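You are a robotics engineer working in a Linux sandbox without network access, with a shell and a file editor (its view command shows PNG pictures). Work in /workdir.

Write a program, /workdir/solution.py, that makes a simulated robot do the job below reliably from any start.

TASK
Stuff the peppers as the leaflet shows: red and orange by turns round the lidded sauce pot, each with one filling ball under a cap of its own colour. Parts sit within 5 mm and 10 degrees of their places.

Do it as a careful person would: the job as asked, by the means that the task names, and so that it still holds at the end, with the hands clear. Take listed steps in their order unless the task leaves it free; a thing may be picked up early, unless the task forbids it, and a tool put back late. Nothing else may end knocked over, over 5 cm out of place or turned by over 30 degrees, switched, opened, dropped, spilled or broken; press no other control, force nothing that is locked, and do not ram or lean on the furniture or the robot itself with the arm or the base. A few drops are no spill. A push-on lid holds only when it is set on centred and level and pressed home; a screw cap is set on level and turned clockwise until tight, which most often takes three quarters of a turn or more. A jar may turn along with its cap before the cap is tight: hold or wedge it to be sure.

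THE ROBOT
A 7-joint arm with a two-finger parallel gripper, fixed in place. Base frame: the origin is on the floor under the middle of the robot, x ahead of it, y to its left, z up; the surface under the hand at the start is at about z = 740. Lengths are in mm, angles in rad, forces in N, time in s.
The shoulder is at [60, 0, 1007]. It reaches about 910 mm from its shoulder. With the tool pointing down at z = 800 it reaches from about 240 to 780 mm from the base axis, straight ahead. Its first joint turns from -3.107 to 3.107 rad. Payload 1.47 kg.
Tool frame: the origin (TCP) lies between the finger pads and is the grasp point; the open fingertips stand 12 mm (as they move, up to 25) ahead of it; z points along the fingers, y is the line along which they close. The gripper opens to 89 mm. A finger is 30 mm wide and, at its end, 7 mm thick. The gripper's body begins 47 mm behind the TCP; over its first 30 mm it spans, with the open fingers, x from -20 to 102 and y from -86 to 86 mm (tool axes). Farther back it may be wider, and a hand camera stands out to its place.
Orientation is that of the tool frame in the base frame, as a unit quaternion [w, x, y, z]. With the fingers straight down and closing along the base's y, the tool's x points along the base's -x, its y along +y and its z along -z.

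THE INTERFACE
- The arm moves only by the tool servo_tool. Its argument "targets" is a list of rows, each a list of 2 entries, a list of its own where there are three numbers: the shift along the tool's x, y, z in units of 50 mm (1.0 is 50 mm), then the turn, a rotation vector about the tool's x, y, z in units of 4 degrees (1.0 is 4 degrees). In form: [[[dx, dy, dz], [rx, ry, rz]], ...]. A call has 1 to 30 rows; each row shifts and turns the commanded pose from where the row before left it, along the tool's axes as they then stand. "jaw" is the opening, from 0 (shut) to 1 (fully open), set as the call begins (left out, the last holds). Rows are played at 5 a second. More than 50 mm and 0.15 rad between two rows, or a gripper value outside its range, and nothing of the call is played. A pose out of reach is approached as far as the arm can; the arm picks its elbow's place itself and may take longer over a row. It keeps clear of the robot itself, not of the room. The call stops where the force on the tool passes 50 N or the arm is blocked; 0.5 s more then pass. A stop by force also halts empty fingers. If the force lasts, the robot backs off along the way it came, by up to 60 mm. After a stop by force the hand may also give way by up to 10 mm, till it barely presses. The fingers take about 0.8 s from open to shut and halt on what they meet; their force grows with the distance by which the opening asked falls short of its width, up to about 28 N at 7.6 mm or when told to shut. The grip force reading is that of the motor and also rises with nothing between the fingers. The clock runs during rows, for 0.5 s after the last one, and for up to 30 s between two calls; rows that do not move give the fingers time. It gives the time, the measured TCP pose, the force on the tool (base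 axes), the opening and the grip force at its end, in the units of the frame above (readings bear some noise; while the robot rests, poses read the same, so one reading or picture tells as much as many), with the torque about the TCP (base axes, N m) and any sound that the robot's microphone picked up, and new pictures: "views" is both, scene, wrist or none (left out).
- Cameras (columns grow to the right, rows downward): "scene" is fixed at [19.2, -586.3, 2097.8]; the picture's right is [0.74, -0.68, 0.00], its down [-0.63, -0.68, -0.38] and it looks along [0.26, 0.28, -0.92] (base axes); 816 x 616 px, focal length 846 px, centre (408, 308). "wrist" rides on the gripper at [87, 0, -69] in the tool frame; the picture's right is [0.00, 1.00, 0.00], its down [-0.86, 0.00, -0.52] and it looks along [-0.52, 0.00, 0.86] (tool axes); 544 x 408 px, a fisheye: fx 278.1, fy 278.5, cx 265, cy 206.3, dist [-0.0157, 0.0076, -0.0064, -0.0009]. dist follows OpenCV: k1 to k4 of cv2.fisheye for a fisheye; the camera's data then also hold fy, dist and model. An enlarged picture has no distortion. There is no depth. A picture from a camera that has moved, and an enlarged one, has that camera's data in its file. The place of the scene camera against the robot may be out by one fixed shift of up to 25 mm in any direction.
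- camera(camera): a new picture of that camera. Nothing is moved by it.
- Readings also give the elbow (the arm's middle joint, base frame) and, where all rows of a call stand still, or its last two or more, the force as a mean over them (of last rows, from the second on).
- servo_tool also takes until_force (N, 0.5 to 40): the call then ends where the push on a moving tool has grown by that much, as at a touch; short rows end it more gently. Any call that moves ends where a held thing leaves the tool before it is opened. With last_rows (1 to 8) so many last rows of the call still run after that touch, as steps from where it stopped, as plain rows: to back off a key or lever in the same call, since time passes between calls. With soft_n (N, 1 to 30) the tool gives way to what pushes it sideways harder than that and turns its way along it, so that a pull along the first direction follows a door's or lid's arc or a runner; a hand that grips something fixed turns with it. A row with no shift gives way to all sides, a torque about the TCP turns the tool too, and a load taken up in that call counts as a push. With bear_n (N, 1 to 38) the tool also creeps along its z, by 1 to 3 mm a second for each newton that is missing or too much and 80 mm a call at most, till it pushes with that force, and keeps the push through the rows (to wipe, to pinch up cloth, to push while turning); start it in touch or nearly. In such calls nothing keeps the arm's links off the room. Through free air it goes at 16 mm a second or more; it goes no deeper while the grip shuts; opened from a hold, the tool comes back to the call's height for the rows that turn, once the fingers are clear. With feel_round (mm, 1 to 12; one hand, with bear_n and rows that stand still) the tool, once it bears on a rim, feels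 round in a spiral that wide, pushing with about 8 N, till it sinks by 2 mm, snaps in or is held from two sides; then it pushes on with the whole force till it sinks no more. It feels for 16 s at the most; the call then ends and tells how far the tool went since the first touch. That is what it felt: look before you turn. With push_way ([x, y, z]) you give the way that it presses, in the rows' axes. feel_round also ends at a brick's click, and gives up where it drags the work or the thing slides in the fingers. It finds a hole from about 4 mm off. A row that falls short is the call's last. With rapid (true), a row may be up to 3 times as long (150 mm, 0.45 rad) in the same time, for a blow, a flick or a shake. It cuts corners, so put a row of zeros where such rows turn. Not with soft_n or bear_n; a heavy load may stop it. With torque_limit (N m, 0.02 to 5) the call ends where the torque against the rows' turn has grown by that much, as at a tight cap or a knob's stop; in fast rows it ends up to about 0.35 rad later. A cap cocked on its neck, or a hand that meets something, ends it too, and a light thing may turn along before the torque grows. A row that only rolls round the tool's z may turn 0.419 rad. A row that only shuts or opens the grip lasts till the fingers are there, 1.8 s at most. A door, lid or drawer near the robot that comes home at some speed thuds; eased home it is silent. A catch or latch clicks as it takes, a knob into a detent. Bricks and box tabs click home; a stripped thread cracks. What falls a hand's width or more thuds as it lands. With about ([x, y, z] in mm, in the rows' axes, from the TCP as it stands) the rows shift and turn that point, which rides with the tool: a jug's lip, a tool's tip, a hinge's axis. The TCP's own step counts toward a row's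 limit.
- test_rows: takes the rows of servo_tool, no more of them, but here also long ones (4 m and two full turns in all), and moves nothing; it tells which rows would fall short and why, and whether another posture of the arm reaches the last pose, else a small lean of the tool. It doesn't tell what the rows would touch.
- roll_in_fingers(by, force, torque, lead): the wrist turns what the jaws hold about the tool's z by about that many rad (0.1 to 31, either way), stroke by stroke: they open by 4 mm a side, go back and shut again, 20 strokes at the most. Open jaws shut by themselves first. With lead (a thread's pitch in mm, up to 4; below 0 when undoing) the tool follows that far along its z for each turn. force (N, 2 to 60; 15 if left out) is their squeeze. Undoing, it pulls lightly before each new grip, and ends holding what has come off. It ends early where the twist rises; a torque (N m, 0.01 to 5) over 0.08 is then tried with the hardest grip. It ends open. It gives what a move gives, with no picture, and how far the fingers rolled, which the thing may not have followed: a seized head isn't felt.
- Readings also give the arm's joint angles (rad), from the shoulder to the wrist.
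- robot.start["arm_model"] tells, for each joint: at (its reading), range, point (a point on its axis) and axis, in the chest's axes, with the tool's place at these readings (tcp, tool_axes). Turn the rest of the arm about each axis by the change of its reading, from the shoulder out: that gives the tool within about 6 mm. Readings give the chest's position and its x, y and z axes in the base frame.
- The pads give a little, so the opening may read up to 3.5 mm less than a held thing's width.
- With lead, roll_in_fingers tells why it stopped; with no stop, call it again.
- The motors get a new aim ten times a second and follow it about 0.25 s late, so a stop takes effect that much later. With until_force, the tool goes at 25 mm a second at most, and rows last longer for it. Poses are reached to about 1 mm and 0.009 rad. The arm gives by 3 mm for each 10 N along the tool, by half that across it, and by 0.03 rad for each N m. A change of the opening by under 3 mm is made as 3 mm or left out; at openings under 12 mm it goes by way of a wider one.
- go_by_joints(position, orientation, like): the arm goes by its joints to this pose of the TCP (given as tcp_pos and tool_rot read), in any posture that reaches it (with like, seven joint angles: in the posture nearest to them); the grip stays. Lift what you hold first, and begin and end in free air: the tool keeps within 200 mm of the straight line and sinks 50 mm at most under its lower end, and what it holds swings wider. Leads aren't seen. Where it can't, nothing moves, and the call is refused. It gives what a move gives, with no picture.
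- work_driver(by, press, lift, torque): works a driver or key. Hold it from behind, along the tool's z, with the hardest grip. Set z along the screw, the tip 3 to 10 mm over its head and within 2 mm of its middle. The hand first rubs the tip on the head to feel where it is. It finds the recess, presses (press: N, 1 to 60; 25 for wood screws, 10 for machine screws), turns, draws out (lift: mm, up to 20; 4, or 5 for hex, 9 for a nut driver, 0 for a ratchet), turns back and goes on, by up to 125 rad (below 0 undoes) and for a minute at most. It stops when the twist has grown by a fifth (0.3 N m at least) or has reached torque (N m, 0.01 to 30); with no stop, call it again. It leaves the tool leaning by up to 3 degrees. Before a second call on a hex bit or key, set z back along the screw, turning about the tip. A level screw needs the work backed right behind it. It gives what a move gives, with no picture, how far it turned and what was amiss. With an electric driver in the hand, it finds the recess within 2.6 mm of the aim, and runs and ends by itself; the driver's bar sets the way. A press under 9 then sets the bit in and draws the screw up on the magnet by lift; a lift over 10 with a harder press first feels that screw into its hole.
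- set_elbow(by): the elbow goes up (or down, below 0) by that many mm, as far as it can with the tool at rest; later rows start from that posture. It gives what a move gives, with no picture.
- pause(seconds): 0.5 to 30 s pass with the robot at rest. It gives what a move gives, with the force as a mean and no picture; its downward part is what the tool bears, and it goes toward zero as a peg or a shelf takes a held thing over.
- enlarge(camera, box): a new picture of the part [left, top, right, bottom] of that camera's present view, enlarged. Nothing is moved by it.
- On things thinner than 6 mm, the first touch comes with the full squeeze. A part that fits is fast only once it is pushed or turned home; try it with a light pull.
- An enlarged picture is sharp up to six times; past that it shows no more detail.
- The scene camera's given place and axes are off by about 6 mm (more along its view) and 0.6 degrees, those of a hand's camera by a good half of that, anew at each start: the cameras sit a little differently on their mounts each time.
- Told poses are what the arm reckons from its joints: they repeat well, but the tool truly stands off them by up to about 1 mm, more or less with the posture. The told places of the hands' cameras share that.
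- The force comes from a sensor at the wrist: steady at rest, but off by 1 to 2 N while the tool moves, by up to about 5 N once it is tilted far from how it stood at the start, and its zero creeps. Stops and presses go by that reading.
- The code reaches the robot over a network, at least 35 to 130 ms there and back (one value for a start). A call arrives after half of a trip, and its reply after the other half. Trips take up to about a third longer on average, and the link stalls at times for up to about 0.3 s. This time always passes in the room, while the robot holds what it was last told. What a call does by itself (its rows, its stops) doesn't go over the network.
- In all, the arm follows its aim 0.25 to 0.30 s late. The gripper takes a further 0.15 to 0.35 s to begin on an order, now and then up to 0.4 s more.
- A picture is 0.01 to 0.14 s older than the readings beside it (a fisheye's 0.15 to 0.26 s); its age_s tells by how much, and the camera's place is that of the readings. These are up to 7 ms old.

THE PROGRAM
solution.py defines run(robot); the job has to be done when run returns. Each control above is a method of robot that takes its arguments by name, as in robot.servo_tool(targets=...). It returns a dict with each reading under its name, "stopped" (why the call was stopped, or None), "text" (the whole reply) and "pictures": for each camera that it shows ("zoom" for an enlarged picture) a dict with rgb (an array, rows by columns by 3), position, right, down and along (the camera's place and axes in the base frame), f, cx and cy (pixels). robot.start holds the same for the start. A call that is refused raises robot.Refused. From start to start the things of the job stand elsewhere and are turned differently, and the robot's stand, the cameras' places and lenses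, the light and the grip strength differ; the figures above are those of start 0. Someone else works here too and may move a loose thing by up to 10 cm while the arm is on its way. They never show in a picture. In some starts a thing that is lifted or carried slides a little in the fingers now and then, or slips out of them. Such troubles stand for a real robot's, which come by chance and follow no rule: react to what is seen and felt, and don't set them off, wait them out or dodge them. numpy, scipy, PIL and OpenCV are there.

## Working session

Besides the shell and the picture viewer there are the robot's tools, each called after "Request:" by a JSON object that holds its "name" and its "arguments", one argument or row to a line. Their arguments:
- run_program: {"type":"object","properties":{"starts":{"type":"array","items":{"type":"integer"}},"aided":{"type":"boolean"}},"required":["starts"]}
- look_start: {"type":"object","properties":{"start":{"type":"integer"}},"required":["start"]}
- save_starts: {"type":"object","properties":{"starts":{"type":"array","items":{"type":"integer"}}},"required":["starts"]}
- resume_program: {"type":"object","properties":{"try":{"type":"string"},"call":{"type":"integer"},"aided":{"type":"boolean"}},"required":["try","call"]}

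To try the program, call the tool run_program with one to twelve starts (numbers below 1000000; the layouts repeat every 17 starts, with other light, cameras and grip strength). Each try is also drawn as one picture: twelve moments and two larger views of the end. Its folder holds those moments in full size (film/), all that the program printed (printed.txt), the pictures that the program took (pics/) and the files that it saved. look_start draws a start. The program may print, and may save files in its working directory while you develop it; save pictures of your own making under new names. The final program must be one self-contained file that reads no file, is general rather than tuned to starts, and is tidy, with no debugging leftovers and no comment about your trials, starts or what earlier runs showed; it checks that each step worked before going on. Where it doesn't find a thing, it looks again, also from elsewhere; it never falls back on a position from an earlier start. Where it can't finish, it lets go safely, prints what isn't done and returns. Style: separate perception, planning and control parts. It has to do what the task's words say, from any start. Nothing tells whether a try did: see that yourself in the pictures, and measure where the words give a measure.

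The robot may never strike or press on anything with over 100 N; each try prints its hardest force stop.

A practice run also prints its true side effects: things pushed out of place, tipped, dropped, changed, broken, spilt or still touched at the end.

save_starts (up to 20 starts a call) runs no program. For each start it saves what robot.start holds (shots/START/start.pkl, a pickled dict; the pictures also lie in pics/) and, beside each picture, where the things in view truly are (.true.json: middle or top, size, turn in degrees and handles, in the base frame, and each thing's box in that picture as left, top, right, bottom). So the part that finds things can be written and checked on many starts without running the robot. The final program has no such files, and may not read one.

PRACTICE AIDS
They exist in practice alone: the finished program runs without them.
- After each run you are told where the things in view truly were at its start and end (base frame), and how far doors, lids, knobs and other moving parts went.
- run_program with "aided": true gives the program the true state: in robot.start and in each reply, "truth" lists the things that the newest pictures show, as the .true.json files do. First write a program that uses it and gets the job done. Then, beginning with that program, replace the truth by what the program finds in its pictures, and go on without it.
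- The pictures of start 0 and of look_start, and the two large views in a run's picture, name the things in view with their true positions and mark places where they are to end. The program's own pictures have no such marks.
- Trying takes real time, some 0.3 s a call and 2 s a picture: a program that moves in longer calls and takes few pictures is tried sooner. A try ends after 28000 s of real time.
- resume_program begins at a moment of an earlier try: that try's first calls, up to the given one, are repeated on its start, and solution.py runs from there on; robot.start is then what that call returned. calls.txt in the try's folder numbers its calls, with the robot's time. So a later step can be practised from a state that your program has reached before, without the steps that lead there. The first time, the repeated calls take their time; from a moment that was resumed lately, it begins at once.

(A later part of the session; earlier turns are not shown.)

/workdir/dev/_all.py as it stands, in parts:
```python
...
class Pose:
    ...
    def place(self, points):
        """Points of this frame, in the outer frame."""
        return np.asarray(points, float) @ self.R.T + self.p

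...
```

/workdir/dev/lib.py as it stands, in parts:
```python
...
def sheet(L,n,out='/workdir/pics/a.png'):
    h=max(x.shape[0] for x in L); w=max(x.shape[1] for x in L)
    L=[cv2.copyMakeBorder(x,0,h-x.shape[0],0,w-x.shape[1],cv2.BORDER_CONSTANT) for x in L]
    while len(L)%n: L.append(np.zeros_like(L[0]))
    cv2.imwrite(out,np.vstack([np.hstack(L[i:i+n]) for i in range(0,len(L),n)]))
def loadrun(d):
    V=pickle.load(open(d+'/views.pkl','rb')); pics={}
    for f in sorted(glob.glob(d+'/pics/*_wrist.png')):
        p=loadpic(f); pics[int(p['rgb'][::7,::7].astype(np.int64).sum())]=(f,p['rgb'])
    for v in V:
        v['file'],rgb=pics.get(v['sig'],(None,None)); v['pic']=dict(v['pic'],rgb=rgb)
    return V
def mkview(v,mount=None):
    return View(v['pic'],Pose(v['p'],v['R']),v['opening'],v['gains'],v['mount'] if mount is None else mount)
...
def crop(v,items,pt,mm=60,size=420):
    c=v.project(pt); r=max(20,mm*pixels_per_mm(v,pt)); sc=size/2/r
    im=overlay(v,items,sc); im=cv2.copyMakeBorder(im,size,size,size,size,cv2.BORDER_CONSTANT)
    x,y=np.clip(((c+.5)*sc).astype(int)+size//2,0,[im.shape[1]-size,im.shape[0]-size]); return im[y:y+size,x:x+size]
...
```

```bash
cd /workdir && cat src/d_fit.py
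```

```text
# ======================================================================================
# Perception: fitting a shape's contours to a picture
# ======================================================================================

# How far a fit may be expected to stray from its guess: shifts along x, y, z, then turns.
STANDING = np.array([50, 50, 0.05, 0.001, 0.001, 1.0])
SHIFTED = np.array([50, 50, 0.05, 0.001, 0.001, 0.001])
RESTING = np.array([50, 50, 10, 0.3, 0.3, 1.0])
UNMOVED = np.array([0.05, 0.05, 0.05, 0.001, 0.001, 0.001])
SUNK = np.array([0.05, 0.05, 20, 0.001, 0.001, 0.001])
SLID = np.array([20, 0.3, 20, 0.001, 0.001, 0.001])          # in the tool's axes
SWUNG = np.array([20, 0.3, 20, 0.001, 0.4, 0.001])           # in the tool's axes


@dataclass
class Fit:
    pose: Pose
    support: float       # share of the visible contour that lies on an edge in the picture
    shown: int           # number of contour points in sight
    merit: float = 0.0   # like support, but the higher the more exactly they lie on it


@dataclass
class Contour:
    """Contour points of a shape, and how they lie in a picture."""
    channel: str
    points: np.ndarray   # in the shape's frame
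    pixels: np.ndarray
    normals: np.ndarray  # outward


def contours(view, shape, pose):
    traced = []
    for feature in shape.contours:
        points, shown = feature.trace(pose.local(view.camera.p))
        pixels = view.project(pose.place(points))
        tangent = np.roll(pixels, -1, 0) - np.roll(pixels, 1, 0)
        normals = unit(tangent[:, ::-1] * [1, -1])
        normals *= np.sign((normals * (pixels - pixels.mean(0))).sum())
        shown = shown & view.shows(pose.place(points))
        if shown.any():
            traced.append(Contour(feature.channel, points[shown], pixels[shown], normals[shown]))
    return traced


def nearby_edges(view, contour, reach):
    """For each contour point, the offset along its normal to the best edge, and if there is one."""
    steps = np.arange(-math.ceil(reach) - 1.5, math.ceil(reach) + 1.6, 0.5)
    profile = sample(view.channel(contour.channel),
                     contour.pixels[:, None] + contour.normals[:, None] * steps[:, None])
    fall = profile[:, :-2] - profile[:, 2:]
    if contour.channel == "any":
        fall = np.abs(fall)
    before, here, after = fall[:, :-2], fall[:, 1:-1], fall[:, 2:]
    offsets = steps[2:-2]
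    merit = np.sqrt(np.maximum(here, 0)) * np.exp(-0.5 * (offsets / reach) ** 2)
    merit *= (here >= before) & (here >= after) & (here > 1.0)
    pick = np.arange(len(merit)), merit.argmax(1)
    a, b, c = before[pick], here[pick], after[pick]
    fine = np.clip(0.25 * (a - c) / np.minimum(a - 2 * b + c, -1e-6), -0.5, 0.5)
    return offsets[pick[1]] + fine, merit[pick] > 0


def edge_matches(view, shape, pose, reach):
    """Contour points, the edge pixels found for them, their normals, and how many were in sight."""
    points, pixels, normals, shown = [np.zeros((0, 3))], [np.zeros((0, 2))], [np.zeros((0, 2))], 0
    for contour in contours(view, shape, pose):
        offsets, found = nearby_edges(view, contour, reach)
        points.append(contour.points[found])
        pixels.append((contour.pixels + contour.normals * offsets[:, None])[found])
        normals.append(contour.normals[found])
        shown += len(found)
    return np.vstack(points), np.vstack(pixels), np.vstack(normals), shown


def pixels_per_mm(view, point):
    return view.focal[0] / np.linalg.norm(point - view.camera.p)


def fit_shape(view, shape, guess, spread, axes=np.eye(3), reaches=(5, 3, 2, 1.2, 1.0)):
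    """Move a guessed pose until the shape's contours lie on the picture's edges."""
    middle = guess.place(UP * shape.height / 2)
    scale = pixels_per_mm(view, middle)

    def posed(change):
        return guess.turned(axes @ change[3:], middle).shifted(axes @ change[:3])

    def misfit(change):
        return ((view.project(posed(change).place(points)) - pixels) * normals).sum(1)

    change, probes = np.zeros(6), np.diag([0.1] * 3 + [0.002] * 3)
    for reach in reaches:
        reach = max(reach * scale, 2.0)
        points, pixels, normals, shown = edge_matches(view, shape, posed(change), reach)
        if len(points) < 12:
            return Fit(guess, 0.0, shown)
        error = misfit(change)
        slope = np.array([(misfit(change + d) - error) / d.sum() for d in probes]).T
        step = np.zeros(6)
        for _ in range(6):
            weight = 0.25 / (1 + ((error + slope @ step) / (0.3 * reach)) ** 2)
            step = -np.linalg.solve(slope.T * weight @ slope + np.diag(spread ** -2.0),
                                    slope.T @ (weight * error) + change / spread ** 2)
        change = change + step
    off = np.abs(misfit(change)) / max(1.0, shape.roughness * scale)
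    return Fit(posed(change), (off < 1).sum() / shown, shown, np.exp(-off ** 2).sum() / shown)


def fit_any_yaw(view, shape, guess, spread):
    """As fit_shape, for a part whose lobes may point any way."""
    fit = fit_shape(view, shape, guess, spread)
    if not shape.lobed:
        return fit
    pose = fit.pose
    turned = [pose @ Pose.upright((0, 0, 0), a) for a in np.arange(0, QUARTER, QUARTER / 4)]
    fits = [fit_shape(view, shape, p, spread, reaches=(2.5, 2, 1.5, 1.0)) for p in turned]
    return max(fits, key=lambda f: f.merit)


def best_of(view, shape, guess, candidates, keep):
    """Of many poses near a guess, those whose contours lie on the strongest edges."""
    R = np.array([c.R for c in candidates])
    p = np.array([c.p for c in candidates])
    score = np.zeros(len(candidates))
    gap = max(1.5, 1.5 * pixels_per_mm(view, guess.p))
    for contour in contours(view, shape, guess):
        pixels = view.project(np.einsum("cij,nj->cni", R, contour.points) + p[:, None])
        image = view.channel(contour.channel)
        fall = sample(image, pixels - gap * contour.normals) - sample(image, pixels + gap * contour.normals)
        score += ramp(np.abs(fall) if contour.channel == "any" else fall, 0, 8).sum(1)
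    return [candidates[i] for i in np.argsort(-score)[:keep]]


def fit_held(view, shape, guess, swings=True):
    """Where a held part is now: the least change from the guess that explains the picture."""
    tool = view.tool
    pinch = tool.place(UP * 12)
    sunk = [guess.shifted(-UP * z) for z in np.arange(-4, 21, 1.5)]
    slid = [pose.shifted(tool.R[:, 0] * x) for pose in sunk for x in np.arange(-12, 13, 2.0)]
    trials = [([guess], UNMOVED, np.eye(3)), (sunk, SUNK, np.eye(3)), (slid, SLID, tool.R)]
    if swings:
        angles = np.radians(np.arange(-32, 33, 8))
        trials.append(([p.turned(tool.R[:, 1] * a, pinch) for p in slid[::2] for a in angles], SWUNG, tool.R))
    fits = [max((fit_shape(view, shape, start, spread, axes, reaches=(2.5, 1.5, 1.0))
                 for start in best_of(view, shape, guess, starts, keep=3)), key=lambda f: f.merit)
            for starts, spread, axes in trials]
    best = max(fit.merit for fit in fits)
    return next(fit for fit in fits if fit.merit > best - 0.1)


class Grip:
    """A part in the fingers, and its pose in the tool frame."""

    def __init__(self, view, part):
        self.part = part
        closing = part.pose.R.T @ view.tool.R[:, 1]
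        shapes = [part.shape.squashed(closing, share) for share in np.arange(0, 0.125, 0.015)]
        fits = [fit_shape(view, shape, part.pose, SHIFTED, reaches=(4, 2, 1.2, 1.0)) for shape in shapes]
        fit, self.shape = max(zip(fits, shapes), key=lambda pair: pair[0].merit)
        self.seen = found(fit, part.shape)
        self.pose = view.tool.inverse() @ fit.pose

    def check(self, view):
        """Follow the part if it has slid. Depth is seen poorly, so a change in it counts for little."""
        before = view.tool @ self.pose
        fit = fit_held(view, self.shape, before, swings=self.part.shape is not BALL)
        self.seen = fit.support >= 0.4
        middle = UP * self.shape.height / 2
        shift, sight = fit.pose.place(middle) - before.place(middle), unit(before.place(middle) - view.camera.p)
        plain = np.linalg.norm(shift - 0.8 * (shift @ sight) * sight)
        if self.seen and (plain > 1.3 or (before.inverse() @ fit.pose).tilt > 0.05):
            self.pose = view.tool.inverse() @ fit.pose
        self.part.pose = view.tool @ self.pose


# ======================================================================================
# Perception: finding the roaster and the parts
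# ======================================================================================

def pot_score(top):
    rim = top.ring(top.light, 26) - top.ring(top.light, 21)
    pale = top.ring(ramp(top.redness, 0.12, 0.06), 26)
    sauce = top.smooth(ramp(top.redness, 0.08, 0.2), 9)
    return top.all_round(ramp(rim, 0.1, 0.4) * pale, 26) * ramp(sauce, 0.25, 0.5)


def lid_score(top):
    light = top.smooth(top.light, 0.8)
    step = np.abs(top.ring(light, 27) - top.ring(light, 31))
    bumps = np.abs(top.ring(light, 26) - top.ring(light, 22))
    pale = top.smooth(ramp(np.abs(top.warmth), 0.2, 0.12) * ramp(top.light, 4.9, 5.3), 9)
    return top.all_round(ramp(step - bumps, 0.0, 0.08), 29) * ramp(pale, 0.7, 0.9)


def pepper_score(top):
    red = np.log(top.r + 10)
    rim = top.ring(red, 26) - top.ring(red, 20)
    stemless = ramp(top.smooth(top.green, 8), 0.2, 0.08)
    return top.all_round(ramp(rim, 0.05, 0.3) * top.ring(top.vivid, 26), 26) * stemless


def ball_score(top):
    grain = top.smooth(np.abs(top.light - top.smooth(top.light, 3)), 6)
    brown = top.smooth(top.brown, 2)
    fills = np.minimum(top.ring(brown, 7), top.ring(brown, 15))
    return top.all_round(ramp(fills - top.ring(brown, 27), 0.1, 0.6), 15) * ramp(grain, 0.015, 0.035)


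def cap_score(top):
    body = top.all_round(top.ring(top.vivid, 20), 20)
    return ramp(body, 0, 0.85) * ramp(top.smooth(top.green, 6), 0.1, 0.75)


# shape: score map, height of the plane it is made on, least score, least support of the fit
DETECTORS = {POT: (pot_score, 56, 0.5, 0.6), LID: (lid_score, 9, 0.65, 0.55),
             PEPPER: (pepper_score, 66, 0.45, 0.5), BALL: (ball_score, 21, 0.65, 0.55),
             CAP: (cap_score, 22, 0.45, 0.45)}


def found(fit, shape):
    return fit.support >= DETECTORS[shape][3] and fit.shown >= 24


def colour_of(view, shape, pose):
    if not shape.lobed:
        return ""
    band = pose.place(circle(26, 66) if shape is PEPPER else circle(21, 20))
    c = Colours(sample(view.rgb, view.project(band)[None])[0])
    yellowness = (c.g - c.b) / np.maximum(c.r - c.b, 1)
    counts = (c.vivid > 0.5) & view.shows(band)
    return "orange" if counts.any() and np.median(yellowness[counts]) > 0.2 else "red"


def find_upright(view, shape, middle, span, floor):
    """The parts of one shape that stand on a level floor within `span` of a point."""
    scorer, height, least_score, _ = DETECTORS[shape]
    top = TopView(view, middle, span + 35, floor + height)
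    things = []
    for peak in top.peaks(scorer(top), least_score, 1.4 * shape.radius):
        fit = fit_any_yaw(view, shape, Pose(peak - UP * height), STANDING)
        if found(fit, shape) and fit.shown >= 40:
            things.append(Thing(shape, colour_of(view, shape, fit.pose), fit.pose))
    return things


def agreed_on(sightings):
    """Of (view, thing) pairs, the things that a second view puts in the same place."""
    things = []
    for view, thing in sorted(sightings, key=lambda pair: apart(pair[0].camera.p, pair[1].pose.p)):
        confirmed = any(other.kind == thing.kind and apart(other.pose.p, thing.pose.p) < 9
                        and apart(second.camera.p, view.camera.p) > 40 for second, other in sightings)
        if confirmed and all(apart(t.pose.p, thing.pose.p) > 30 for t in things):
            things.append(thing)
    return things


def follow_parts(view, part, loose, placed, span, floor):
    """Bring a part and its loose neighbours up to date from a view; tell whether the part is in it."""
    centre = part.pose.p
    near = [t for t in loose if apart(t.pose.p, centre) < span]
    seen = [s for shape in {t.shape for t in near} for s in find_upright(view, shape, centre, span, floor)
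            if all(apart(s.pose.p, t.pose.p) > 25 for t in placed)]
    strays = []
    for sighting in seen:
        same = [t for t in loose if t.kind == sighting.kind and apart(t.pose.p, sighting.pose.p) < 15]
        if same:
            same[0].pose = sighting.pose
            near = [t for t in near if t is not same[0]]
        else:
            strays.append(sighting)
    for thing in sorted(near, key=lambda t: t is not part):
        moved = [s for s in strays if s.kind == thing.kind and apart(s.pose.p, thing.pose.p) < span]
        if moved:
            thing.pose = moved[0].pose
            strays.remove(moved[0])
            near.remove(thing)
    return part not in near


def fit_on_floor(view, part, floors):
    """Refit a part that was seen from above, on the floor that keeps it nearest to that place."""
    fits = [fit_shape(view, part.shape, part.pose.at_height(z), STANDING) for z in floors]
    return min(fits, key=lambda fit: apart(fit.pose.p, part.pose.p) + 0.3 * abs(fit.pose.p[2] - floors[0]))


def find_roaster(view, middle, span, table):
    """The roaster's rough pose, from six dark or filled holes in a pale plate; None if not seen."""
    top = TopView(view, middle, span + ROASTER_RADIUS, table + PLATE_TOP)
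    pale = top.smooth(np.log(np.minimum(top.r, top.b) + 10), 2)
    hole = top.all_round(ramp(top.ring(pale, 38) - top.ring(pale, 23), 0.1, 0.5), 30)
    best = (0.5, None)
    for yaw in np.arange(0, 2 * math.pi / SLOTS, math.radians(3)):
        frame = Pose.upright((0, 0, 0), yaw)
        score = np.mean([top.shift(hole, frame.place(hole_middle(s))) for s in range(SLOTS)], 0)
        if score.max() > best[0]:
            peak = top.points[np.unravel_index(score.argmax(), score.shape)]
            best = (score.max(), frame.shifted(peak - UP * PLATE_TOP))
    return best[1]


def calibrate(views, roaster):
    """The hand camera's true seat, the roaster's pose and the fit's support, from views of it."""
    # the seat's shift and turn, the roaster's shift and turn, the edges' blur in pixels
    prior = np.array([6, 6, 6, 0.02, 0.02, 0.02, 100, 100, 1.0, 1.0])

    def posed(x):
        return Pose.upright((roaster.p[0] + x[6], roaster.p[1] + x[7], TABLE_Z), roaster.yaw + x[8])

    def misfits(x):
        errors = []
        for view, (points, pixels, normals, _) in zip(views, matches):
            view.remount(x[:6])
            errors.append(((view.project(posed(x).place(points)) - pixels) * normals).sum(1) - x[9])
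        return errors

    x = np.zeros(len(prior))
    for reach in (14, 8, 4, 2.5, 2):
        for view in views:
            view.remount(x[:6])
        matches = [edge_matches(view, EMPTY_ROASTER, posed(x), reach) for view in views]
        x = least_squares(lambda y: np.concatenate(misfits(y) + [y / prior]), x, x_scale=prior,
                          loss="cauchy", f_scale=0.2 * reach).x
    support = min((np.abs(e) < 1).sum() / max(m[3], 100) for e, m in zip(misfits(x), matches))
    return x[:6], posed(x), support
```

```bash
cd /workdir && cat src/e_plan.py src/f_ctrl.py
```

```text
# ======================================================================================
# Planning
# ======================================================================================

SHOULDER = np.array([60.0, 0.0, 1007.0])
WRIST_BEHIND_TCP = 247.0     # the last elbow-side joint lies so far behind the TCP ...
WRIST_OFFSET = 76.0          # ... and so far off the tool's axis
USABLE_REACH = 632.0         # from the shoulder to that joint
CAMERA_AHEAD = 86.0          # the hand camera's offset along the tool's x
CLEAR_HEIGHT = 135.0         # over the table: nothing in the roaster stands this high
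APPROACH_GAP = 14.0          # the jaws open so much wider than the part
RELEASE_GAP = 11.0
MOST_SWIVEL = math.radians(110)


@dataclass(frozen=True)
class Step:
    shape: Shape
    colour: str = ""
    slot: int = None

    def __str__(self):
        where = "the middle" if self.slot is None else f"place {self.slot + 1}"
        return f"{self.colour} {self.shape.name} in {where}".strip()


def slot_colour(slot):
    """As in the leaflet's view from above, counted anticlockwise from the reader's right."""
    return "orange" if slot % 2 else "red"


def leaflet_steps():
    slots = range(SLOTS)
    return ([Step(POT), Step(LID)]
            + [Step(PEPPER, slot_colour(s), s) for s in slots]
            + [Step(BALL, "", s) for s in slots]
            + [Step(CAP, slot_colour(s), s) for s in slots])


def base_of(step):
    """The step that puts in what this step's part goes on or into; None for the roaster itself."""
    if step.shape is LID:
        return Step(POT)
    return Step(PEPPER, slot_colour(step.slot), step.slot) if step.shape in (BALL, CAP) else None


class Table:
    """What is known: the roaster, the parts that are in it, and those that still stand about."""

    def __init__(self, roaster):
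        self.roaster = roaster
        self.loose = []
        self.placed = {}

    def move_roaster(self, pose):
        for thing in self.placed.values():
            thing.pose = pose @ self.roaster.inverse() @ thing.pose
        self.roaster = pose

    def empty_holes(self):
        filled = {step.slot for step in self.placed}
        return roaster_shape([slot for slot in (None, *range(SLOTS)) if slot not in filled])

    def others(self, *but):
        return [t for t in self.loose + list(self.placed.values()) if t not in but]

    def around(self, point, *but):
        return [t for t in self.others(*but) if apart(t.middle, point) < 150]

    def seat(self, step):
        """Where a step's part is to be let go."""
        if base_of(step) is None:
            return self.roaster @ Pose(hole_middle(step.slot) + UP * ROASTER_FLOOR)
        base = self.placed[base_of(step)]
        sunk = BALL.tips_at if step.shape is BALL else step.shape.plug
        return base.pose @ Pose(UP * (base.shape.height - sunk))


def entry_depth(shape):
    """How far a part goes down between first being able to touch its seat and resting on it."""
    return BALL.tips_at if shape is BALL else shape.plug or PLATE_TOP - ROASTER_FLOOR


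def nearest_turn(pose, yaw, period):
    """The pose, turned about its axis by whole periods to come closest to a yaw."""
    return pose @ Pose.upright((0, 0, 0), yaw + wrap(pose.yaw - yaw, period) - pose.yaw)


def readers_right(roaster, things):
    """The direction in which the things are laid out along the table, to the robot's right."""
    right = compass(outward(roaster.p) - QUARTER)
    if len(things) < 6:
        return bearing(right)
    spread = np.array([t.pose.p[:2] for t in things])
    along = np.linalg.svd(spread - spread.mean(0))[2][0]
    return bearing(along if along @ right[:2] > 0 else -along)


def outward(point):
    return bearing(point - SHOULDER)


def hand_pose(tcp, heading, lean=0.0):
    """Fingers down, the camera's side toward `heading`, the fingertips swung that way by `lean`."""
    return Pose(tcp, turn(UP * heading) @ np.diag([1.0, -1, -1]) @ turn([0, lean, 0]))


def heading_of(tool):
    return bearing(tool.R[:, 1]) + QUARTER


def swivel(tool):
    """How far the wrist is rolled from its middle, where the camera's side points outward."""
    return wrap(heading_of(tool) - outward(tool.p))


def in_reach(tool):
    arm = tool.p - WRIST_BEHIND_TCP * tool.axis - SHOULDER
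    axial = arm @ tool.axis
    return math.hypot(axial, np.linalg.norm(arm - axial * tool.axis) - WRIST_OFFSET) < USABLE_REACH


def lookout(point, distance, heading=None, slant=0.0):
    """A hand pose whose camera sees a point from so far, `slant` off the vertical."""
    heading = outward(point) if heading is None else heading
    eye = point + distance * (UP * math.cos(slant) + compass(heading) * math.sin(slant))
    for lean in np.radians(np.arange(20, 46, 5)) - slant:
        hand = hand_pose((0, 0, 0), heading, lean)
        hand = hand.shifted(eye - hand.place([CAMERA_AHEAD, 0, -70]))
        if in_reach(hand):
            return hand
    while not in_reach(hand) and apart(hand.p, SHOULDER) > 300:
        hand = hand.shifted(-20 * compass(outward(hand.p)))
    return hand


def hand_outline(opening):
    """Points on the outside of the hand, in the tool frame."""
    half, tip = opening / 2, fingertip(opening)
    bars = [(FINGER_HALF_WIDTH, half, tip), (FINGER_HALF_WIDTH, half + PAD_THICKNESS, tip),
            (11, half + KNUCKLE_THICKNESS, tip - KNUCKLE_SETBACK), (19, half + 22, tip - 42),
            (20, half + 42, tip - 55), (20, 86, -47)]
    points = [(x * k, y * side, z) for x, y, z in bars for k in (-1, -0.5, 0, 0.5, 1) for side in (-1, 1)]
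    return np.array(points + [(x, y, -47) for x in (50, 102) for y in (-40, 0, 40)])


def clearance(tool, opening, obstacles):
    points = tool.place(hand_outline(opening))
    return min((thing.distance(points).min() for thing in obstacles), default=50.0)


def grasp_pose(thing, heading, lean):
    """The hand round a part's axis, its lowest fingertip corner at the part's grip height."""
    shape = thing.shape
    hand = hand_pose((0, 0, 0), heading, lean)
    hand = hand.turned(np.cross(UP, thing.pose.axis), hand.p) if thing.pose.tilt > 0.05 else hand
    tips = thing.pose.place(UP * (shape.tips_at + 0.8 * FINGER_HALF_WIDTH * math.sin(lean)))
    return hand.shifted(tips - hand.axis * fingertip(shape.grip_width))


def place_options(shape, seat, grip):
    """The poses of the hand that put a part, held in this grip, on its seat."""
    period = QUARTER if shape.lobed else math.radians(15)
    return [seat @ Pose.upright((0, 0, 0), a) @ grip.inverse() for a in np.arange(0, 2 * math.pi, period)]


def pose_cost(tool, opening, obstacles, lift):
    if abs(swivel(tool)) > MOST_SWIVEL or not (in_reach(tool) and in_reach(tool.shifted(UP * lift))):
        return math.inf
    return abs(swivel(tool)) + 0.03 * max(0.0, 12 - clearance(tool, opening, obstacles)) ** 2


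def best_placing(shape, seat, grip, obstacles):
    """The cheapest hand pose for setting the part down, and its cost."""
    options = place_options(shape, seat, grip)
    costs = [pose_cost(o, shape.grip_width + RELEASE_GAP, obstacles, 130) for o in options]
    return options[int(np.argmin(costs))], min(costs)


def best_grasp(thing, seat, near_part, near_seat):
    """The grasp with room for the fingers both where the part stands and at its seat."""
    shape = thing.shape
    for lean in np.radians(np.arange(0, 41, 4)):
        best = (math.inf, None)
        for offset in np.radians(np.arange(-90, 91, 7.5)):
            grasp = grasp_pose(thing, outward(thing.pose.p) + offset, lean)
            cost = pose_cost(grasp, shape.grip_width + APPROACH_GAP, near_part, 130)
            if cost < best[0]:
                cost += best_placing(shape, seat, grasp.inverse() @ thing.pose, near_seat)[1]
                best = min(best, (cost, grasp), key=lambda pair: pair[0])
        if best[1] is not None:
            return best[1]
    return None


# ======================================================================================
# Control
# ======================================================================================

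ROW_SHIFT = 50.0                 # the units of a servo row
ROW_TURN = math.radians(4)
MOST_ROWS = 30
STILL = [[0.0, 0.0, 0.0], [0.0, 0.0, 0.0]]
TRAVEL_PACE = 40.0               # mm a row
CARRY_PACE = 28.0
TURN_PACE = 0.13                 # rad a row
TOUCH_FORCE = 4.0
SQUEEZE = 9.0                    # the jaws are told to shut so far under a part's width


class Setback(Exception):
    """A step didn't go as planned; it may be tried again."""


class Lost(Setback):
    """The held part has left the fingers."""


def row_between(here, there):
    step = here.inverse() @ there
    return [(step.p / ROW_SHIFT).tolist(), (turn_vector(step.R) / ROW_TURN).tolist()]


class Arm:
    """Moves the hand through poses in the base frame, and checks that it got there."""

    def __init__(self, robot):
        self.robot = robot
        self.note(robot.start)

    def note(self, reply):
        w, x, y, z = reply["tool_rot"]
        self.reply = reply
        self.pose = Pose(reply["tcp_pos"], Rotation.from_quat([x, y, z, w]).as_matrix())
        self.opening = reply["opening"]
        self.roll = reply["joint angles"][6]

    def rows_through(self, waypoints, pace):
        """Eased straight legs; the wrist always rolls the way that keeps it off its stops."""
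        rows, start = [], self.pose
        rolled = wrap(swivel(start) + self.roll) - self.roll
        for goal in waypoints:
            spin = swivel(goal) - rolled + wrap(outward(goal.p) - outward(start.p))
            tip = turn_vector((turn(UP * spin) @ start.R).T @ goal.R)
            length = max(np.linalg.norm(goal.p - start.p) / pace,
                         (abs(spin) + np.linalg.norm(tip)) / TURN_PACE)
            speeds = np.ones(max(1, math.ceil(length)))
            if length > 1.5:
                speeds = np.r_[0.35, 0.7, np.ones(max(0, math.ceil(length - 2.1))), 0.7, 0.35]
            here = start
            for share in np.cumsum(speeds) / speeds.sum():
                there = Pose(start.p + share * (goal.p - start.p),
                             turn(UP * spin * share) @ start.R @ turn(tip * share))
                rows.append(row_between(here, there))
                here = there
            start, rolled = goal, swivel(goal)
        return rows

    def play(self, rows, opening=None, look=False, **options):
        """Play rows; tell why they were stopped, if they were."""
        if opening is not None:
            options["jaw"] = float(np.clip(opening / FULL_OPENING, 0, 1))
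        for first in range(0, len(rows), MOST_ROWS):
            if look and first + MOST_ROWS >= len(rows):
                options["views"] = "wrist"
            self.note(self.robot.servo_tool(targets=rows[first:first + MOST_ROWS], **options))
            stopped = self.reply["stopped"]
            if stopped and "left the tool" in stopped:
                raise Lost("it slipped out of the fingers")
            if stopped:
                return stopped
        return None

    def off(self, goal):
        return np.linalg.norm(self.pose.p - goal.p), np.linalg.norm(turn_vector(self.pose.R.T @ goal.R))

    def move(self, *waypoints, pace=TRAVEL_PACE, within=4.0, opening=None, look=False):
        """Go through free air, and correct until the last pose is met within so many mm."""
        goal = waypoints[-1]
        for _ in range(3):
            stopped = self.play(self.rows_through(waypoints, pace) + [STILL], opening, look)
            shift, twist = self.off(goal)
            if stopped or shift > 25 or twist > 0.15:
                raise Setback(f"the arm didn't get where it was sent ({stopped or 'it fell short'})")
            if shift < within and twist < 0.02:
                return
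            waypoints = [goal]
        if shift > max(within, 3.0):
            raise Setback("the arm doesn't settle where it was sent")

    def travel(self, goal, clear, **options):
        """Up to a clear height, across, and down to a pose."""
        waypoints = [goal.at_height(clear), goal] if goal.p[2] < clear - 2 else [goal]
        if self.pose.p[2] < clear - 2 and apart(self.pose.p, goal.p) > 5:
            waypoints.insert(0, self.pose.at_height(clear))
        self.move(*waypoints, **options)

    def feel(self, goal, beyond=0.0, look=False):
        """Go slowly to a pose and, more slowly, so far below it; tell whether anything was touched."""
        slow = goal.shifted(UP * 3)
        count = max(1, math.ceil(np.linalg.norm(slow.p - self.pose.p) / 4))
        turning = turn_vector(self.pose.R.T @ goal.R)
        path = [Pose(self.pose.p + (slow.p - self.pose.p) * k / count,
                     self.pose.R @ turn(turning * min(1, 2 * k / count))) for k in range(1, count + 1)]
        path += [goal.shifted(UP * z) for z in np.arange(1.5, -beyond - 0.1, -1.5)]
        rows = [row_between(a, b) for a, b in zip([self.pose] + path, path)]
        return bool(self.play(rows, look=look, until_force=TOUCH_FORCE))

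    def set_jaws(self, opening, look=False):
        self.play([STILL] * 4, opening, look)

    def unwind(self, goal):
        """Go to a pose in the arm's plain posture: elbow up, wrist in the middle of its range."""
        x, y, z, w = Rotation.from_matrix(goal.R).as_quat()
        like = [outward(goal.p), 0.0, 0.0, 1.8, 0.0, 1.2, -swivel(goal)]
        try:
            self.note(self.robot.go_by_joints(position=goal.p.tolist(), orientation=[w, x, y, z], like=like))
        except self.robot.Refused:
            pass
        if max(np.array(self.off(goal)) / [4.0, 0.02]) > 1:
            self.move(goal)

    def picture(self):
        """The hand camera's picture at the present pose."""
        if "wrist" not in (self.reply.get("pictures") or {}):
            self.reply = dict(self.reply, pictures=self.robot.camera(camera="wrist")["pictures"])
        return self.reply["pictures"]["wrist"]
```

```bash
cd /workdir && cat src/g_job.py; cat dev/dbg.py dev/lib.py dev/ed.py dev/step.sh
```

```text
# ======================================================================================
# The job
# ======================================================================================

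TRIES = 5                        # for one step
MOVED_AT_MOST = 125.0            # a loose thing is looked for so far round its last place
CLEAR_Z = TABLE_Z + CLEAR_HEIGHT
FLOORS = (TABLE_Z + TRAY_FLOOR, TABLE_Z)
SURVEY_SPOTS = [(-400, 0), (-250, 0), (250, 0), (400, 0)]        # in the roaster's frame
SEARCH_SPOTS = [(x, y) for x in (-460, -320, -180, 180, 320, 460) for y in (-70, 70)]
CALIBRATION_VIEWS = [(-80, 230, 20), (-40, 280, 0), (0, 190, 30), (40, 300, 10), (85, 210, 20)]


class Cook:
    def __init__(self, robot):
        self.arm = Arm(robot)
        self.gains = colour_gains(self.arm.picture()["rgb"])
        self.mount = np.zeros(6)
        self.table = None
        self.grip = None

    # ---- looking ----

    def look(self):
        return View(self.arm.picture(), self.arm.pose, self.arm.opening, self.gains, self.mount)

    def go(self, goal, **options):
        """Travel with the fingers, and whatever they hold, above everything on the table."""
        below = fingertip(0) + 5
        if self.grip is None:
            return self.arm.travel(goal, CLEAR_Z + below, **options)
        below = max(below, -(goal.R @ self.grip.pose.p)[2] + 5)
        return self.arm.travel(goal, CLEAR_Z + below, pace=CARRY_PACE, **options)

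    def look_from(self, pose, opening=None):
        self.go(pose, look=True, within=10, opening=opening)
        return self.look()

    def find_and_measure_roaster(self):
        """Find the roaster, and use its holes to calibrate the hand camera."""
        self.arm.move(self.arm.pose.at_height(max(self.arm.pose.p[2], TABLE_Z + 360)), within=10)
        for direction in (0.25, 0.7, -0.3, 0.25):
            spot = SHOULDER * [1, 1, 0] + 470 * compass(direction) + UP * TABLE_Z
            self.arm.unwind(lookout(spot, 470))
            self.gains = colour_gains(self.arm.picture()["rgb"])
            view = self.look()
            roaster = find_roaster(view, spot, 400, TABLE_Z)
            if roaster is None:
                continue
            roaster = fit_shape(view, EMPTY_ROASTER, roaster, STANDING).pose
            top = roaster.place(UP * PLATE_TOP)
            views = [self.look_from(lookout(top, distance, outward(top) + math.radians(side), math.radians(slant)))
                     for side, distance, slant in CALIBRATION_VIEWS]
            mount, roaster, support = calibrate(views, roaster)
            if support > 0.5:
                self.mount = mount
                self.table = Table(nearest_turn(roaster, outward(roaster.p) - QUARTER, 2 * math.pi / SLOTS))
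                return
        raise Setback("the roaster wasn't found")

    def survey(self, spots, distance, shapes):
        """List the loose parts of these shapes: those that two views put in the same place."""
        table, sightings = self.table, []
        for x, y in spots:
            spot = table.roaster.place([x, y, 0])
            view = self.look_from(lookout(spot, distance, slant=0.1), FULL_OPENING)
            for shape in shapes:
                sightings += [(view, thing) for thing in find_upright(view, shape, spot, 280, FLOORS[0])
                              if apart(thing.pose.p, table.roaster.p) > ROASTER_RADIUS]
        table.loose = [t for t in table.loose if t.shape not in shapes] + agreed_on(sightings)

    def prepare(self):
        self.find_and_measure_roaster()
        self.survey(SURVEY_SPOTS, 330, list(DETECTORS))
        table = self.table
        table.roaster = nearest_turn(table.roaster, readers_right(table.roaster, table.loose), 2 * math.pi / SLOTS)

    # ---- picking up ----

    def plan_grasp(self, part, step):
        seat = self.table.seat(step)
        grasp = best_grasp(part, seat, self.table.around(part.middle, part),
                           self.table.around(seat.p, part, self.table.placed.get(base_of(step))))
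        if grasp is None:
            raise Setback("it is out of reach")
        return grasp

    def find_part(self, step):
        """Choose a part for the step, and see from straight above that it is there."""
        table = self.table
        for search in (None, (SURVEY_SPOTS, 330), (SEARCH_SPOTS, 260)):
            if search:
                self.survey(*search, [step.shape])
            for _ in range(2 * SLOTS):
                fitting = [t for t in table.loose if t.kind == (step.shape, step.colour)]
                if not fitting:
                    break
                part = min(fitting, key=lambda t: apart(t.pose.p, table.roaster.p))
                before = part.pose.p
                above = lookout(before, 265, heading_of(self.plan_grasp(part, step)))
                view = self.look_from(above, step.shape.grip_width + APPROACH_GAP)
                if not follow_parts(view, part, table.loose, table.placed.values(), MOVED_AT_MOST, FLOORS[0]):
                    table.loose.remove(part)
                elif apart(part.pose.p, before) < 25:
                    return part
        raise Setback("no such part was found")

    def pick_up(self, part, step):
        arm, shape = self.arm, step.shape
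        rise = UP * (shape.height - shape.tips_at + 20)
        grasp = self.plan_grasp(part, step)
        self.go(grasp.shifted(rise), look=True, opening=shape.grip_width + APPROACH_GAP)
        view = self.look().behind(self.table.around(part.middle, part))
        fit = fit_on_floor(view, part, FLOORS)
        if not found(fit, shape) or apart(fit.pose.p, part.pose.p) > 8:
            raise Setback("it isn't where it was a moment ago")
        grasp = grasp.shifted(fit.pose.p - part.pose.p)
        part.pose = fit.pose
        if apart(arm.pose.p, grasp.p) > 2:
            arm.move(grasp.shifted(rise), within=2)
        if arm.feel(grasp) and arm.pose.p[2] > grasp.p[2] + 3:
            raise Setback("the fingers met something on the way down")
        arm.set_jaws(shape.grip_width - SQUEEZE, look=True)
        if not -4.5 < arm.opening - shape.grip_width < 4:
            raise Setback("the fingers didn't close on it")
        grip = Grip(self.look().behind(self.table.around(part.middle, part)), part)
        if not grip.seen:
            raise Setback("it isn't seen between the fingers")
        self.grip = grip
        self.table.loose.remove(part)

    # ---- setting down ----

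    def check_grip(self):
        """Look at the held part; returns the view, with that part as a screen."""
        view = self.look()
        closed = self.arm.opening < self.grip.part.shape.grip_width - 6
        self.grip.check(view)
        if closed and not self.grip.seen:
            raise Lost("it is no longer in the fingers")
        return view.behind([self.grip.part])

    def check_seat(self, view, step):
        """Refit what the part goes into or onto; tell whether that is where it was."""
        table = self.table
        base = table.placed.get(base_of(step))
        if base is None:
            fit = fit_shape(view.behind(table.around(table.roaster.p)), table.empty_holes(), table.roaster, SHIFTED)
            if fit.support > 0.5:
                table.move_roaster(fit.pose)
            return fit.support > 0.5
        inside = table.placed.get(Step(BALL, "", step.slot))
        fit = fit_shape(view.behind(table.around(base.middle, base, inside)), base.shape, base.pose, SHIFTED)
        if found(fit, base.shape):
            base.pose = fit.pose
        return found(fit, base.shape)

    def plan_placing(self, step):
        seat = self.table.seat(step)
        goal, cost = best_placing(step.shape, seat, self.grip.pose,
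                                  self.table.around(seat.p, self.table.placed.get(base_of(step))))
        if cost == math.inf:
            raise Setback("its seat can't be reached in this grip")
        return goal

    def over(self, goal):
        """A pose above and behind a placing pose, from which the camera sees past the held part."""
        foot = goal.place(self.grip.pose.p)
        return goal.shifted(UP * (CLEAR_Z + 5 - foot[2]) - 35 * compass(heading_of(goal)))

    def set_down(self, step):
        arm, shape = self.arm, step.shape
        self.go(self.over(self.plan_placing(step)), look=True)
        if not self.check_seat(self.check_grip(), step):
            raise Setback("its seat isn't where it was")
        rise = UP * (entry_depth(shape) + 9)
        for _ in range(3):
            goal = self.plan_placing(step)
            self.go(goal.shifted(rise), look=True)
            self.check_seat(self.check_grip(), step)
            aim = self.grip.pose
            seat = self.table.seat(step)
            goal = min(place_options(shape, seat, aim), key=lambda pose: arm.off(pose)[1])
            if apart(arm.pose.p, goal.p) > 1.0:
                arm.move(goal.shifted(rise), pace=10, within=1.5)
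            touched = arm.feel(goal, beyond=10)
            height = arm.pose.p[2] - goal.p[2]
            if touched and height < 3:
                break
            arm.move(arm.pose.at_height(goal.p[2] + rise[2]), pace=10)
        else:
            raise Setback("it doesn't go into its seat")
        lookout_pose = self.over(goal)
        part, self.grip = self.grip.part, None
        arm.set_jaws(shape.grip_width + RELEASE_GAP)
        part.pose = self.table.seat(step)
        self.table.placed[step] = part
        self.look_from(lookout_pose)

    def check_placed(self, step):
        view, table = self.look(), self.table
        part = table.placed[step]
        if step.shape is BALL:
            pepper = table.placed[base_of(step)]
            part.pose = pepper.pose @ Pose(UP * 11)
            return
        base = table.placed.get(base_of(step))
        inside = table.placed.get(Step(BALL, "", step.slot))
        fit = fit_shape(view.behind(table.around(part.middle, part, base, inside)), step.shape, part.pose, STANDING)
        fit_shape(view.behind(table.around(part.middle, part, base, inside)), step.shape, part.pose, RESTING)
        if found(fit, step.shape):
            part.pose = fit.pose

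    def do(self, step):
        for _ in range(TRIES):
            try:
                if self.grip is None:
                    self.pick_up(self.find_part(step), step)
                self.set_down(step)
                self.check_placed(step)
                return
            except Lost as trouble:
                print(f"{step}: {trouble}")
                self.look_from(lookout(self.arm.pose.p * [1, 1, 0] + UP * TABLE_Z, 330), FULL_OPENING)
                raise
            except Setback as trouble:
                print(f"{step}: {trouble}; trying again")
                if self.grip is None:
                    self.arm.set_jaws(max(self.arm.opening, step.shape.grip_width + APPROACH_GAP))
        raise Setback("it failed too often")


def run(robot):
    cook, todo = Cook(robot), leaflet_steps()
    try:
        cook.prepare()
        while todo:
            cook.do(todo[0])
            todo.pop(0)
        cook.look_from(lookout(cook.table.roaster.p, 330))
        print("Done: the pot is lidded and the six peppers are stuffed and capped.")
    except Setback as trouble:
        print(f"Stopped: {trouble}. Not done: {'; '.join(map(str, todo))}.")


# ---- development wrapper (not part of the final program) ----
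import pickle as _pickle, time as _time, traceback as _tb, sys as _sys
np.set_printoptions(linewidth=200,suppress=True,precision=1)
_VIEWS=[]; _STEP=['']; _LOG=open('log.txt','w'); _TRUTH=[None]; _DEPTH=[0]; _CALL=[0]
def _log(*a): print(*a,file=_LOG,flush=True)
def _callers(n=2,k=5):
    names=[]; f=_sys._getframe(n)
    while f and len(names)<k:
        if f.f_code.co_name[0] not in '_<': names.append(f.f_code.co_name)
        f=f.f_back
    return names
_vinit=View.__init__
def _vi(self,picture,tool,opening,gains,mount=np.zeros(6),*a,**k):
    _vinit(self,picture,tool,opening,gains,mount,*a,**k)
    self.no=len(_VIEWS); by=_callers()
    _VIEWS.append(dict(pic={kk:vv for kk,vv in picture.items() if kk!='rgb'},sig=int(picture['rgb'][::7,::7].astype(np.int64).sum()),p=tool.p,R=tool.R,opening=opening,gains=gains,mount=np.array(mount),by=by,step=_STEP[0],fits=[],truth=_TRUTH[0]))
    _log('  view',self.no,by[1:4])
View.__init__=_vi
def _near_truth(shape,pose):
    key={'pepper':'hollow','cap':'cap','filling ball':'ball','roaster':'roaster','sauce pot':'pot','lid':'lid'}[shape.name]
    T=[t for t in (_TRUTH[0] or []) if key in t['name'] and (key!='pot' or 'lid' not in t['name']) and 'centre' in t]
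    if not T: return ''
    m=pose.place(UP*shape.height/2); t=min(T,key=lambda t:np.linalg.norm(m-t['centre']))
    if np.linalg.norm(m-t['centre'])>40: return ''
    return f"| err {m-t['centre']} yaw {np.degrees(wrap(pose.yaw-np.radians(t['yaw']),QUARTER)):.0f} tilt {t.get('tilt')}"
def _fitlog(fn):
    def w(view,shape,*a,**k):
        _DEPTH[0]+=1
        try: f=fn(view,shape,*a,**k)
        finally: _DEPTH[0]-=1
        if _DEPTH[0]==0:
            by=_callers(k=1)[0]
            if by in('find_upright',) and not found(f,shape): return f
            _VIEWS[view.no]['fits'].append((shape.name,f.pose.p,f.pose.R,f.support,by,[(t.shape.name,t.pose.p,t.pose.R) for t in view.screens]))
            if by!='find_upright':
                rel=view.tool.inverse()@f.pose
                _log(f'    {by}/{fn.__name__} {shape.name} {f.pose.p} yaw {np.degrees(f.pose.yaw):.0f} tilt {np.degrees(f.pose.tilt):.1f} sup {f.support:.2f}/{f.shown} tool {rel.p}',_near_truth(shape,f.pose))
        return f
    return w
fit_shape=_fitlog(fit_shape); fit_any_yaw=_fitlog(fit_any_yaw); fit_held=_fitlog(fit_held)
_note=Arm.note
def _n(self,reply):
    _note(self,reply)
    if reply.get('truth'): _TRUTH[0]=reply['truth'] if isinstance(reply['truth'],list) else reply['truth'].get('things')
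    _log(f"  t={reply['clock']:.0f} {'/'.join(_callers(k=3)[::-1])} {self.pose.p} tilt {180-np.degrees(self.pose.tilt):.0f} j7 {self.roll:.1f} open {self.opening} g {reply['grasp_force']} F {reply['wrist_force']}",(reply.get('stopped') or '')[:70],[l for l in reply.get('text','').split('\n') if 'sound' in l or 'heard' in l] or '')
Arm.note=_n
_do=Cook.do
def _d(self,step,*a,**k):
    _STEP[0]=str(step); _log('STEP',step); return _do(self,step,*a,**k)
Cook.do=_d
_sv=Cook.survey
def _s(self,*a,**k):
    r=_sv(self,*a,**k); _log('SURVEY mount',self.mount[:3],np.degrees(self.mount[3:]).round(2).tolist(),'roaster',self.table.roaster.p,round(np.degrees(self.table.roaster.yaw),1))
    _log('   ',[(t.colour[:1]+t.shape.name[:3],t.pose.p[:2].round().astype(int).tolist()) for t in self.table.loose]); return r
Cook.survey=_s
_si=Setback.__init__
def _sb(self,*a): _si(self,*a); _log('!!',type(self).__name__,*a)
Setback.__init__=_sb
_run=run
def run(robot):
    t=_time.time()
    try: _run(robot)
    except Exception: _tb.print_exc(); _log(_tb.format_exc())
    finally:
        _pickle.dump(_VIEWS,open('views.pkl','wb')); print('real',round(_time.time()-t),'cpu',round(_time.process_time()),'views',len(_VIEWS))
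import glob, json, pickle, sys, time
src=''.join(open(f).read() for f in sorted(glob.glob('/workdir/src/[a-y]_*.py')))
exec(compile(src,'/workdir/dev/_all.py','exec')); open('/workdir/dev/_all.py','w').write(src)
np.set_printoptions(linewidth=200,suppress=True,precision=2)
def loadpic(f):
    c=json.load(open(f[:-4]+'.json')); c['rgb']=cv2.imread(f)[:,:,::-1].copy(); return c
def toolpose(r):
    q=r['tool_rot']; return Pose(r['tcp_pos'],Rotation.from_quat([q[1],q[2],q[3],q[0]]).as_matrix())
def overlay(view,items,sc=2,im=None):
    if im is None: im=cv2.resize(np.clip(view.rgb,0,255).astype(np.uint8)[:,:,::-1],None,fx=sc,fy=sc,interpolation=cv2.INTER_CUBIC)
    for shape,pose in items:
        s=pixels_per_mm(view,pose.p)
        for c in contours(view,shape,pose):
            off,ok=nearby_edges(view,c,max(2,s))
            for p,o,k in zip(c.pixels,off,ok):
                cv2.circle(im,(int((p[0]+.5)*sc),int((p[1]+.5)*sc)),1,(0,255,0) if k and abs(o)<max(1,.7*s) else (255,0,255),-1)
    return im
def sheet(L,n,out='/workdir/pics/a.png'):
    h=max(x.shape[0] for x in L); w=max(x.shape[1] for x in L)
    L=[cv2.copyMakeBorder(x,0,h-x.shape[0],0,w-x.shape[1],cv2.BORDER_CONSTANT) for x in L]
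    while len(L)%n: L.append(np.zeros_like(L[0]))
    cv2.imwrite(out,np.vstack([np.hstack(L[i:i+n]) for i in range(0,len(L),n)]))
def loadrun(d):
    V=pickle.load(open(d+'/views.pkl','rb')); pics={}
    for f in sorted(glob.glob(d+'/pics/*_wrist.png')):
        p=loadpic(f); pics[int(p['rgb'][::7,::7].astype(np.int64).sum())]=(f,p['rgb'])
    for v in V:
        v['file'],rgb=pics.get(v['sig'],(None,None)); v['pic']=dict(v['pic'],rgb=rgb)
    return V
def mkview(v,mount=None):
    return View(v['pic'],Pose(v['p'],v['R']),v['opening'],v['gains'],v['mount'] if mount is None else mount)
def probe(v,sh,c,span=130,floor=744,least=0.25):
    scorer,h,ls,lsup=DETECTORS[sh]; top=TopView(v,c,span+35,floor+h); S=scorer(top); items=[]
    for pk in top.peaks(S,least,1.4*sh.radius):
        sc=S[np.unravel_index(np.linalg.norm(top.points-pk,axis=-1).argmin(),S.shape)]
        f=fit_any_yaw(v,sh,Pose(pk-UP*h),STANDING); items.append((sh,f.pose)); print('  ',sh.name,f.pose.p.round(),f'{sc:.2f}/{f.support:.2f}/{f.shown}')
    return items
def crop(v,items,pt,mm=60,size=420):
    c=v.project(pt); r=max(20,mm*pixels_per_mm(v,pt)); sc=size/2/r
    im=overlay(v,items,sc); im=cv2.copyMakeBorder(im,size,size,size,size,cv2.BORDER_CONSTANT)
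    x,y=np.clip(((c+.5)*sc).astype(int)+size//2,0,[im.shape[1]-size,im.shape[0]-size]); return im[y:y+size,x:x+size]
SH={s.name:s for s in (POT,LID,PEPPER,BALL,CAP)}
def showfit(V,k,j=0,mm=55,size=480):
    v=mkview(V[k]); n,p,R,sup,by,scr=V[k]['fits'][j]; v=v.behind([Thing(SH[a],'',Pose(b,c)) for a,b,c in scr])
    sh=SH.get(n,EMPTY_ROASTER); im=crop(v,[(sh,Pose(p,R))],Pose(p,R).place(UP*sh.height/2),mm if n in SH else 140,size).copy()
    cv2.putText(im,f'{k}.{j} {by} {sup:.2f}',(3,14),0,0.5,(0,255,255),1); return im
def fitsby(V,name,by): return [(k,j) for k,v in enumerate(V) for j,f in enumerate(v['fits']) if f[0]==name and f[4]==by]
def sub(f,a,b):
    f='/workdir/src/'+f; s=open(f).read(); assert s.count(a)==1,(f,a,s.count(a)); open(f,'w').write(s.replace(a,b))
def between(f,a,b,new):
    f='/workdir/src/'+f; s=open(f).read(); assert s.count(a)==1,(f,a,s.count(a)); i=s.index(a); j=s.index(b,i+1) if b else len(s); open(f,'w').write(s[:i]+new+s[j:])
#!/bin/sh
# step.sh run 'step regex' [lines]
grep -A${3:-40} -m1 "STEP $2" /workdir/runs/$1/log.txt | awk 'NR>1 && /^STEP/{exit} {print}' | grep -v '^  view' | sed 's#travel/move/play#go#; s#/play##; s#/fit_shape##; s#  *# #g' | cut -c1-200
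```

```bash
cd /workdir && ls runs/012_start0 runs/012_start0/film | head -40; cat runs/012_start14/printed.txt; cat /tmp/t10.py
```

```text
runs/012_start0:
calls.txt
film
film.png
log.txt
pics
printed.txt
solution.py
views.pkl

runs/012_start0/film:
00_0s.png
01_24s.png
02_65s.png
03_91s.png
04_118s.png
05_150s.png
06_208s.png
07_265s.png
08_332s.png
09_415s.png
10_548s.png
11_655s.png
filling ball in place 1: it isn't where it was a moment ago; trying again
filling ball in place 1: it isn't seen between the fingers; trying again
filling ball in place 3: it doesn't go into its seat; trying again
filling ball in place 5: it doesn't go into its seat; trying again
filling ball in place 5: it doesn't go into its seat; trying again
filling ball in place 5: it doesn't go into its seat; trying again
filling ball in place 5: it doesn't go into its seat; trying again
filling ball in place 5: it doesn't go into its seat; trying again
Stopped: it failed too often. Not done: filling ball in place 5; filling ball in place 6; red cap in place 1; orange cap in place 2; red cap in place 3; orange cap in place 4; red cap in place 5; orange cap in place 6.
real 341 cpu 44 views 128
exec(open('/workdir/dev/lib.py').read())
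V=loadrun(sys.argv[1]); ims=[]; g=None
key={'pepper':'hollow','cap':'cap','filling ball':'ball','sauce pot':'zzz','lid':'lid'}
def err(k,n,P):
    T=[t for t in V[k]['truth'] or [] if key[n] in t['name'] and apart(t['centre'],P.p)<15]
    return (P.place(UP*SH[n].height/2)-T[0]['centre']).round(1).tolist() if T else ''
out=''
for k,vv in enumerate(V):
    for j,(n,p,R,sup,by,scr) in enumerate(vv['fits']):
        if by=='fit_on_floor' and p[2]>742:
            f=fit_shape(mkview(vv),SH[n],Pose(p,R),STANDING); P=f.pose; print(out); out=f'{k} {n[:4]} {f.support:.2f} {err(k,n,P)}'
            if n=='cap': ims.append(crop(mkview(vv),[(CAP,P)],P.place(UP*23),50,400))
        if by=='pick_up' and j==0:
            v=mkview(vv); g=Grip(v,Thing(SH[n],'',P)); f=fit_shape(v,g.shape,v.tool@g.pose,UNMOVED); out+=f' | sq {3-np.trace(g.shape.contours[0].matrix):.3f} {f.support:.2f} {g.pose.p.round(1).tolist()}'; g0=g.pose
            if n=='cap': ims.append(crop(v,[(g.shape,f.pose)],f.pose.place(UP*23),50,400))
        if by=='check':
            v=mkview(vv); f=fit_held(v,g.shape,v.tool@g0,n!='filling ball'); d=(v.tool.inverse()@f.pose).p-g0.p; out+=f' | {f.support:.2f}'+(f' MOVED {d.round(1)}' if np.abs(d).max()>.5 else '')
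            if n=='cap' and len(ims)<8: ims.append(crop(v,[(g.shape,f.pose)],f.pose.place(UP*23),50,400))
print(out); sheet(ims,4)
```

View /workdir/start0/pics/000_scene.png

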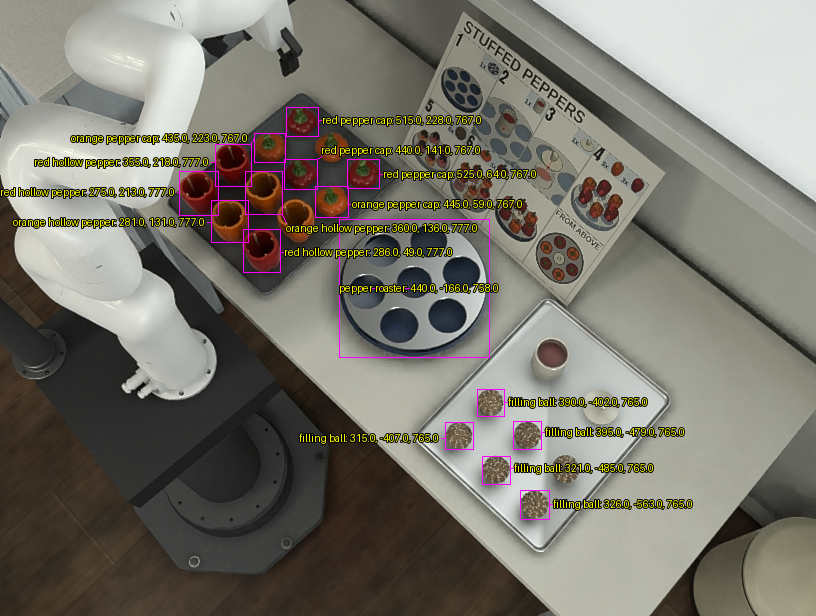

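```bash
cd /workdir && cat > /tmp/t12.py <<'E'
exec(open('/workdir/dev/lib.py').read())
V=loadrun(sys.argv[1]); ims=[]
for k,vv in enumerate(V):
    for j,(n,p,R,sup,by,scr) in enumerate(vv['fits']):
        if n=='filling ball' and ((by=='pick_up' and j==0) or by=='check') and len(ims)<12:
            v=mkview(vv); im=crop(v,[],v.tool.place([0,0,8]),50,360).copy(); cv2.putText(im,f'{k} {by}',(3,14),0,0.5,(0,255,255),1); ims.append(im)
sheet(ims,4)
E
python /tmp/t12.py runs/012_start14
```

```text
(no output)
```

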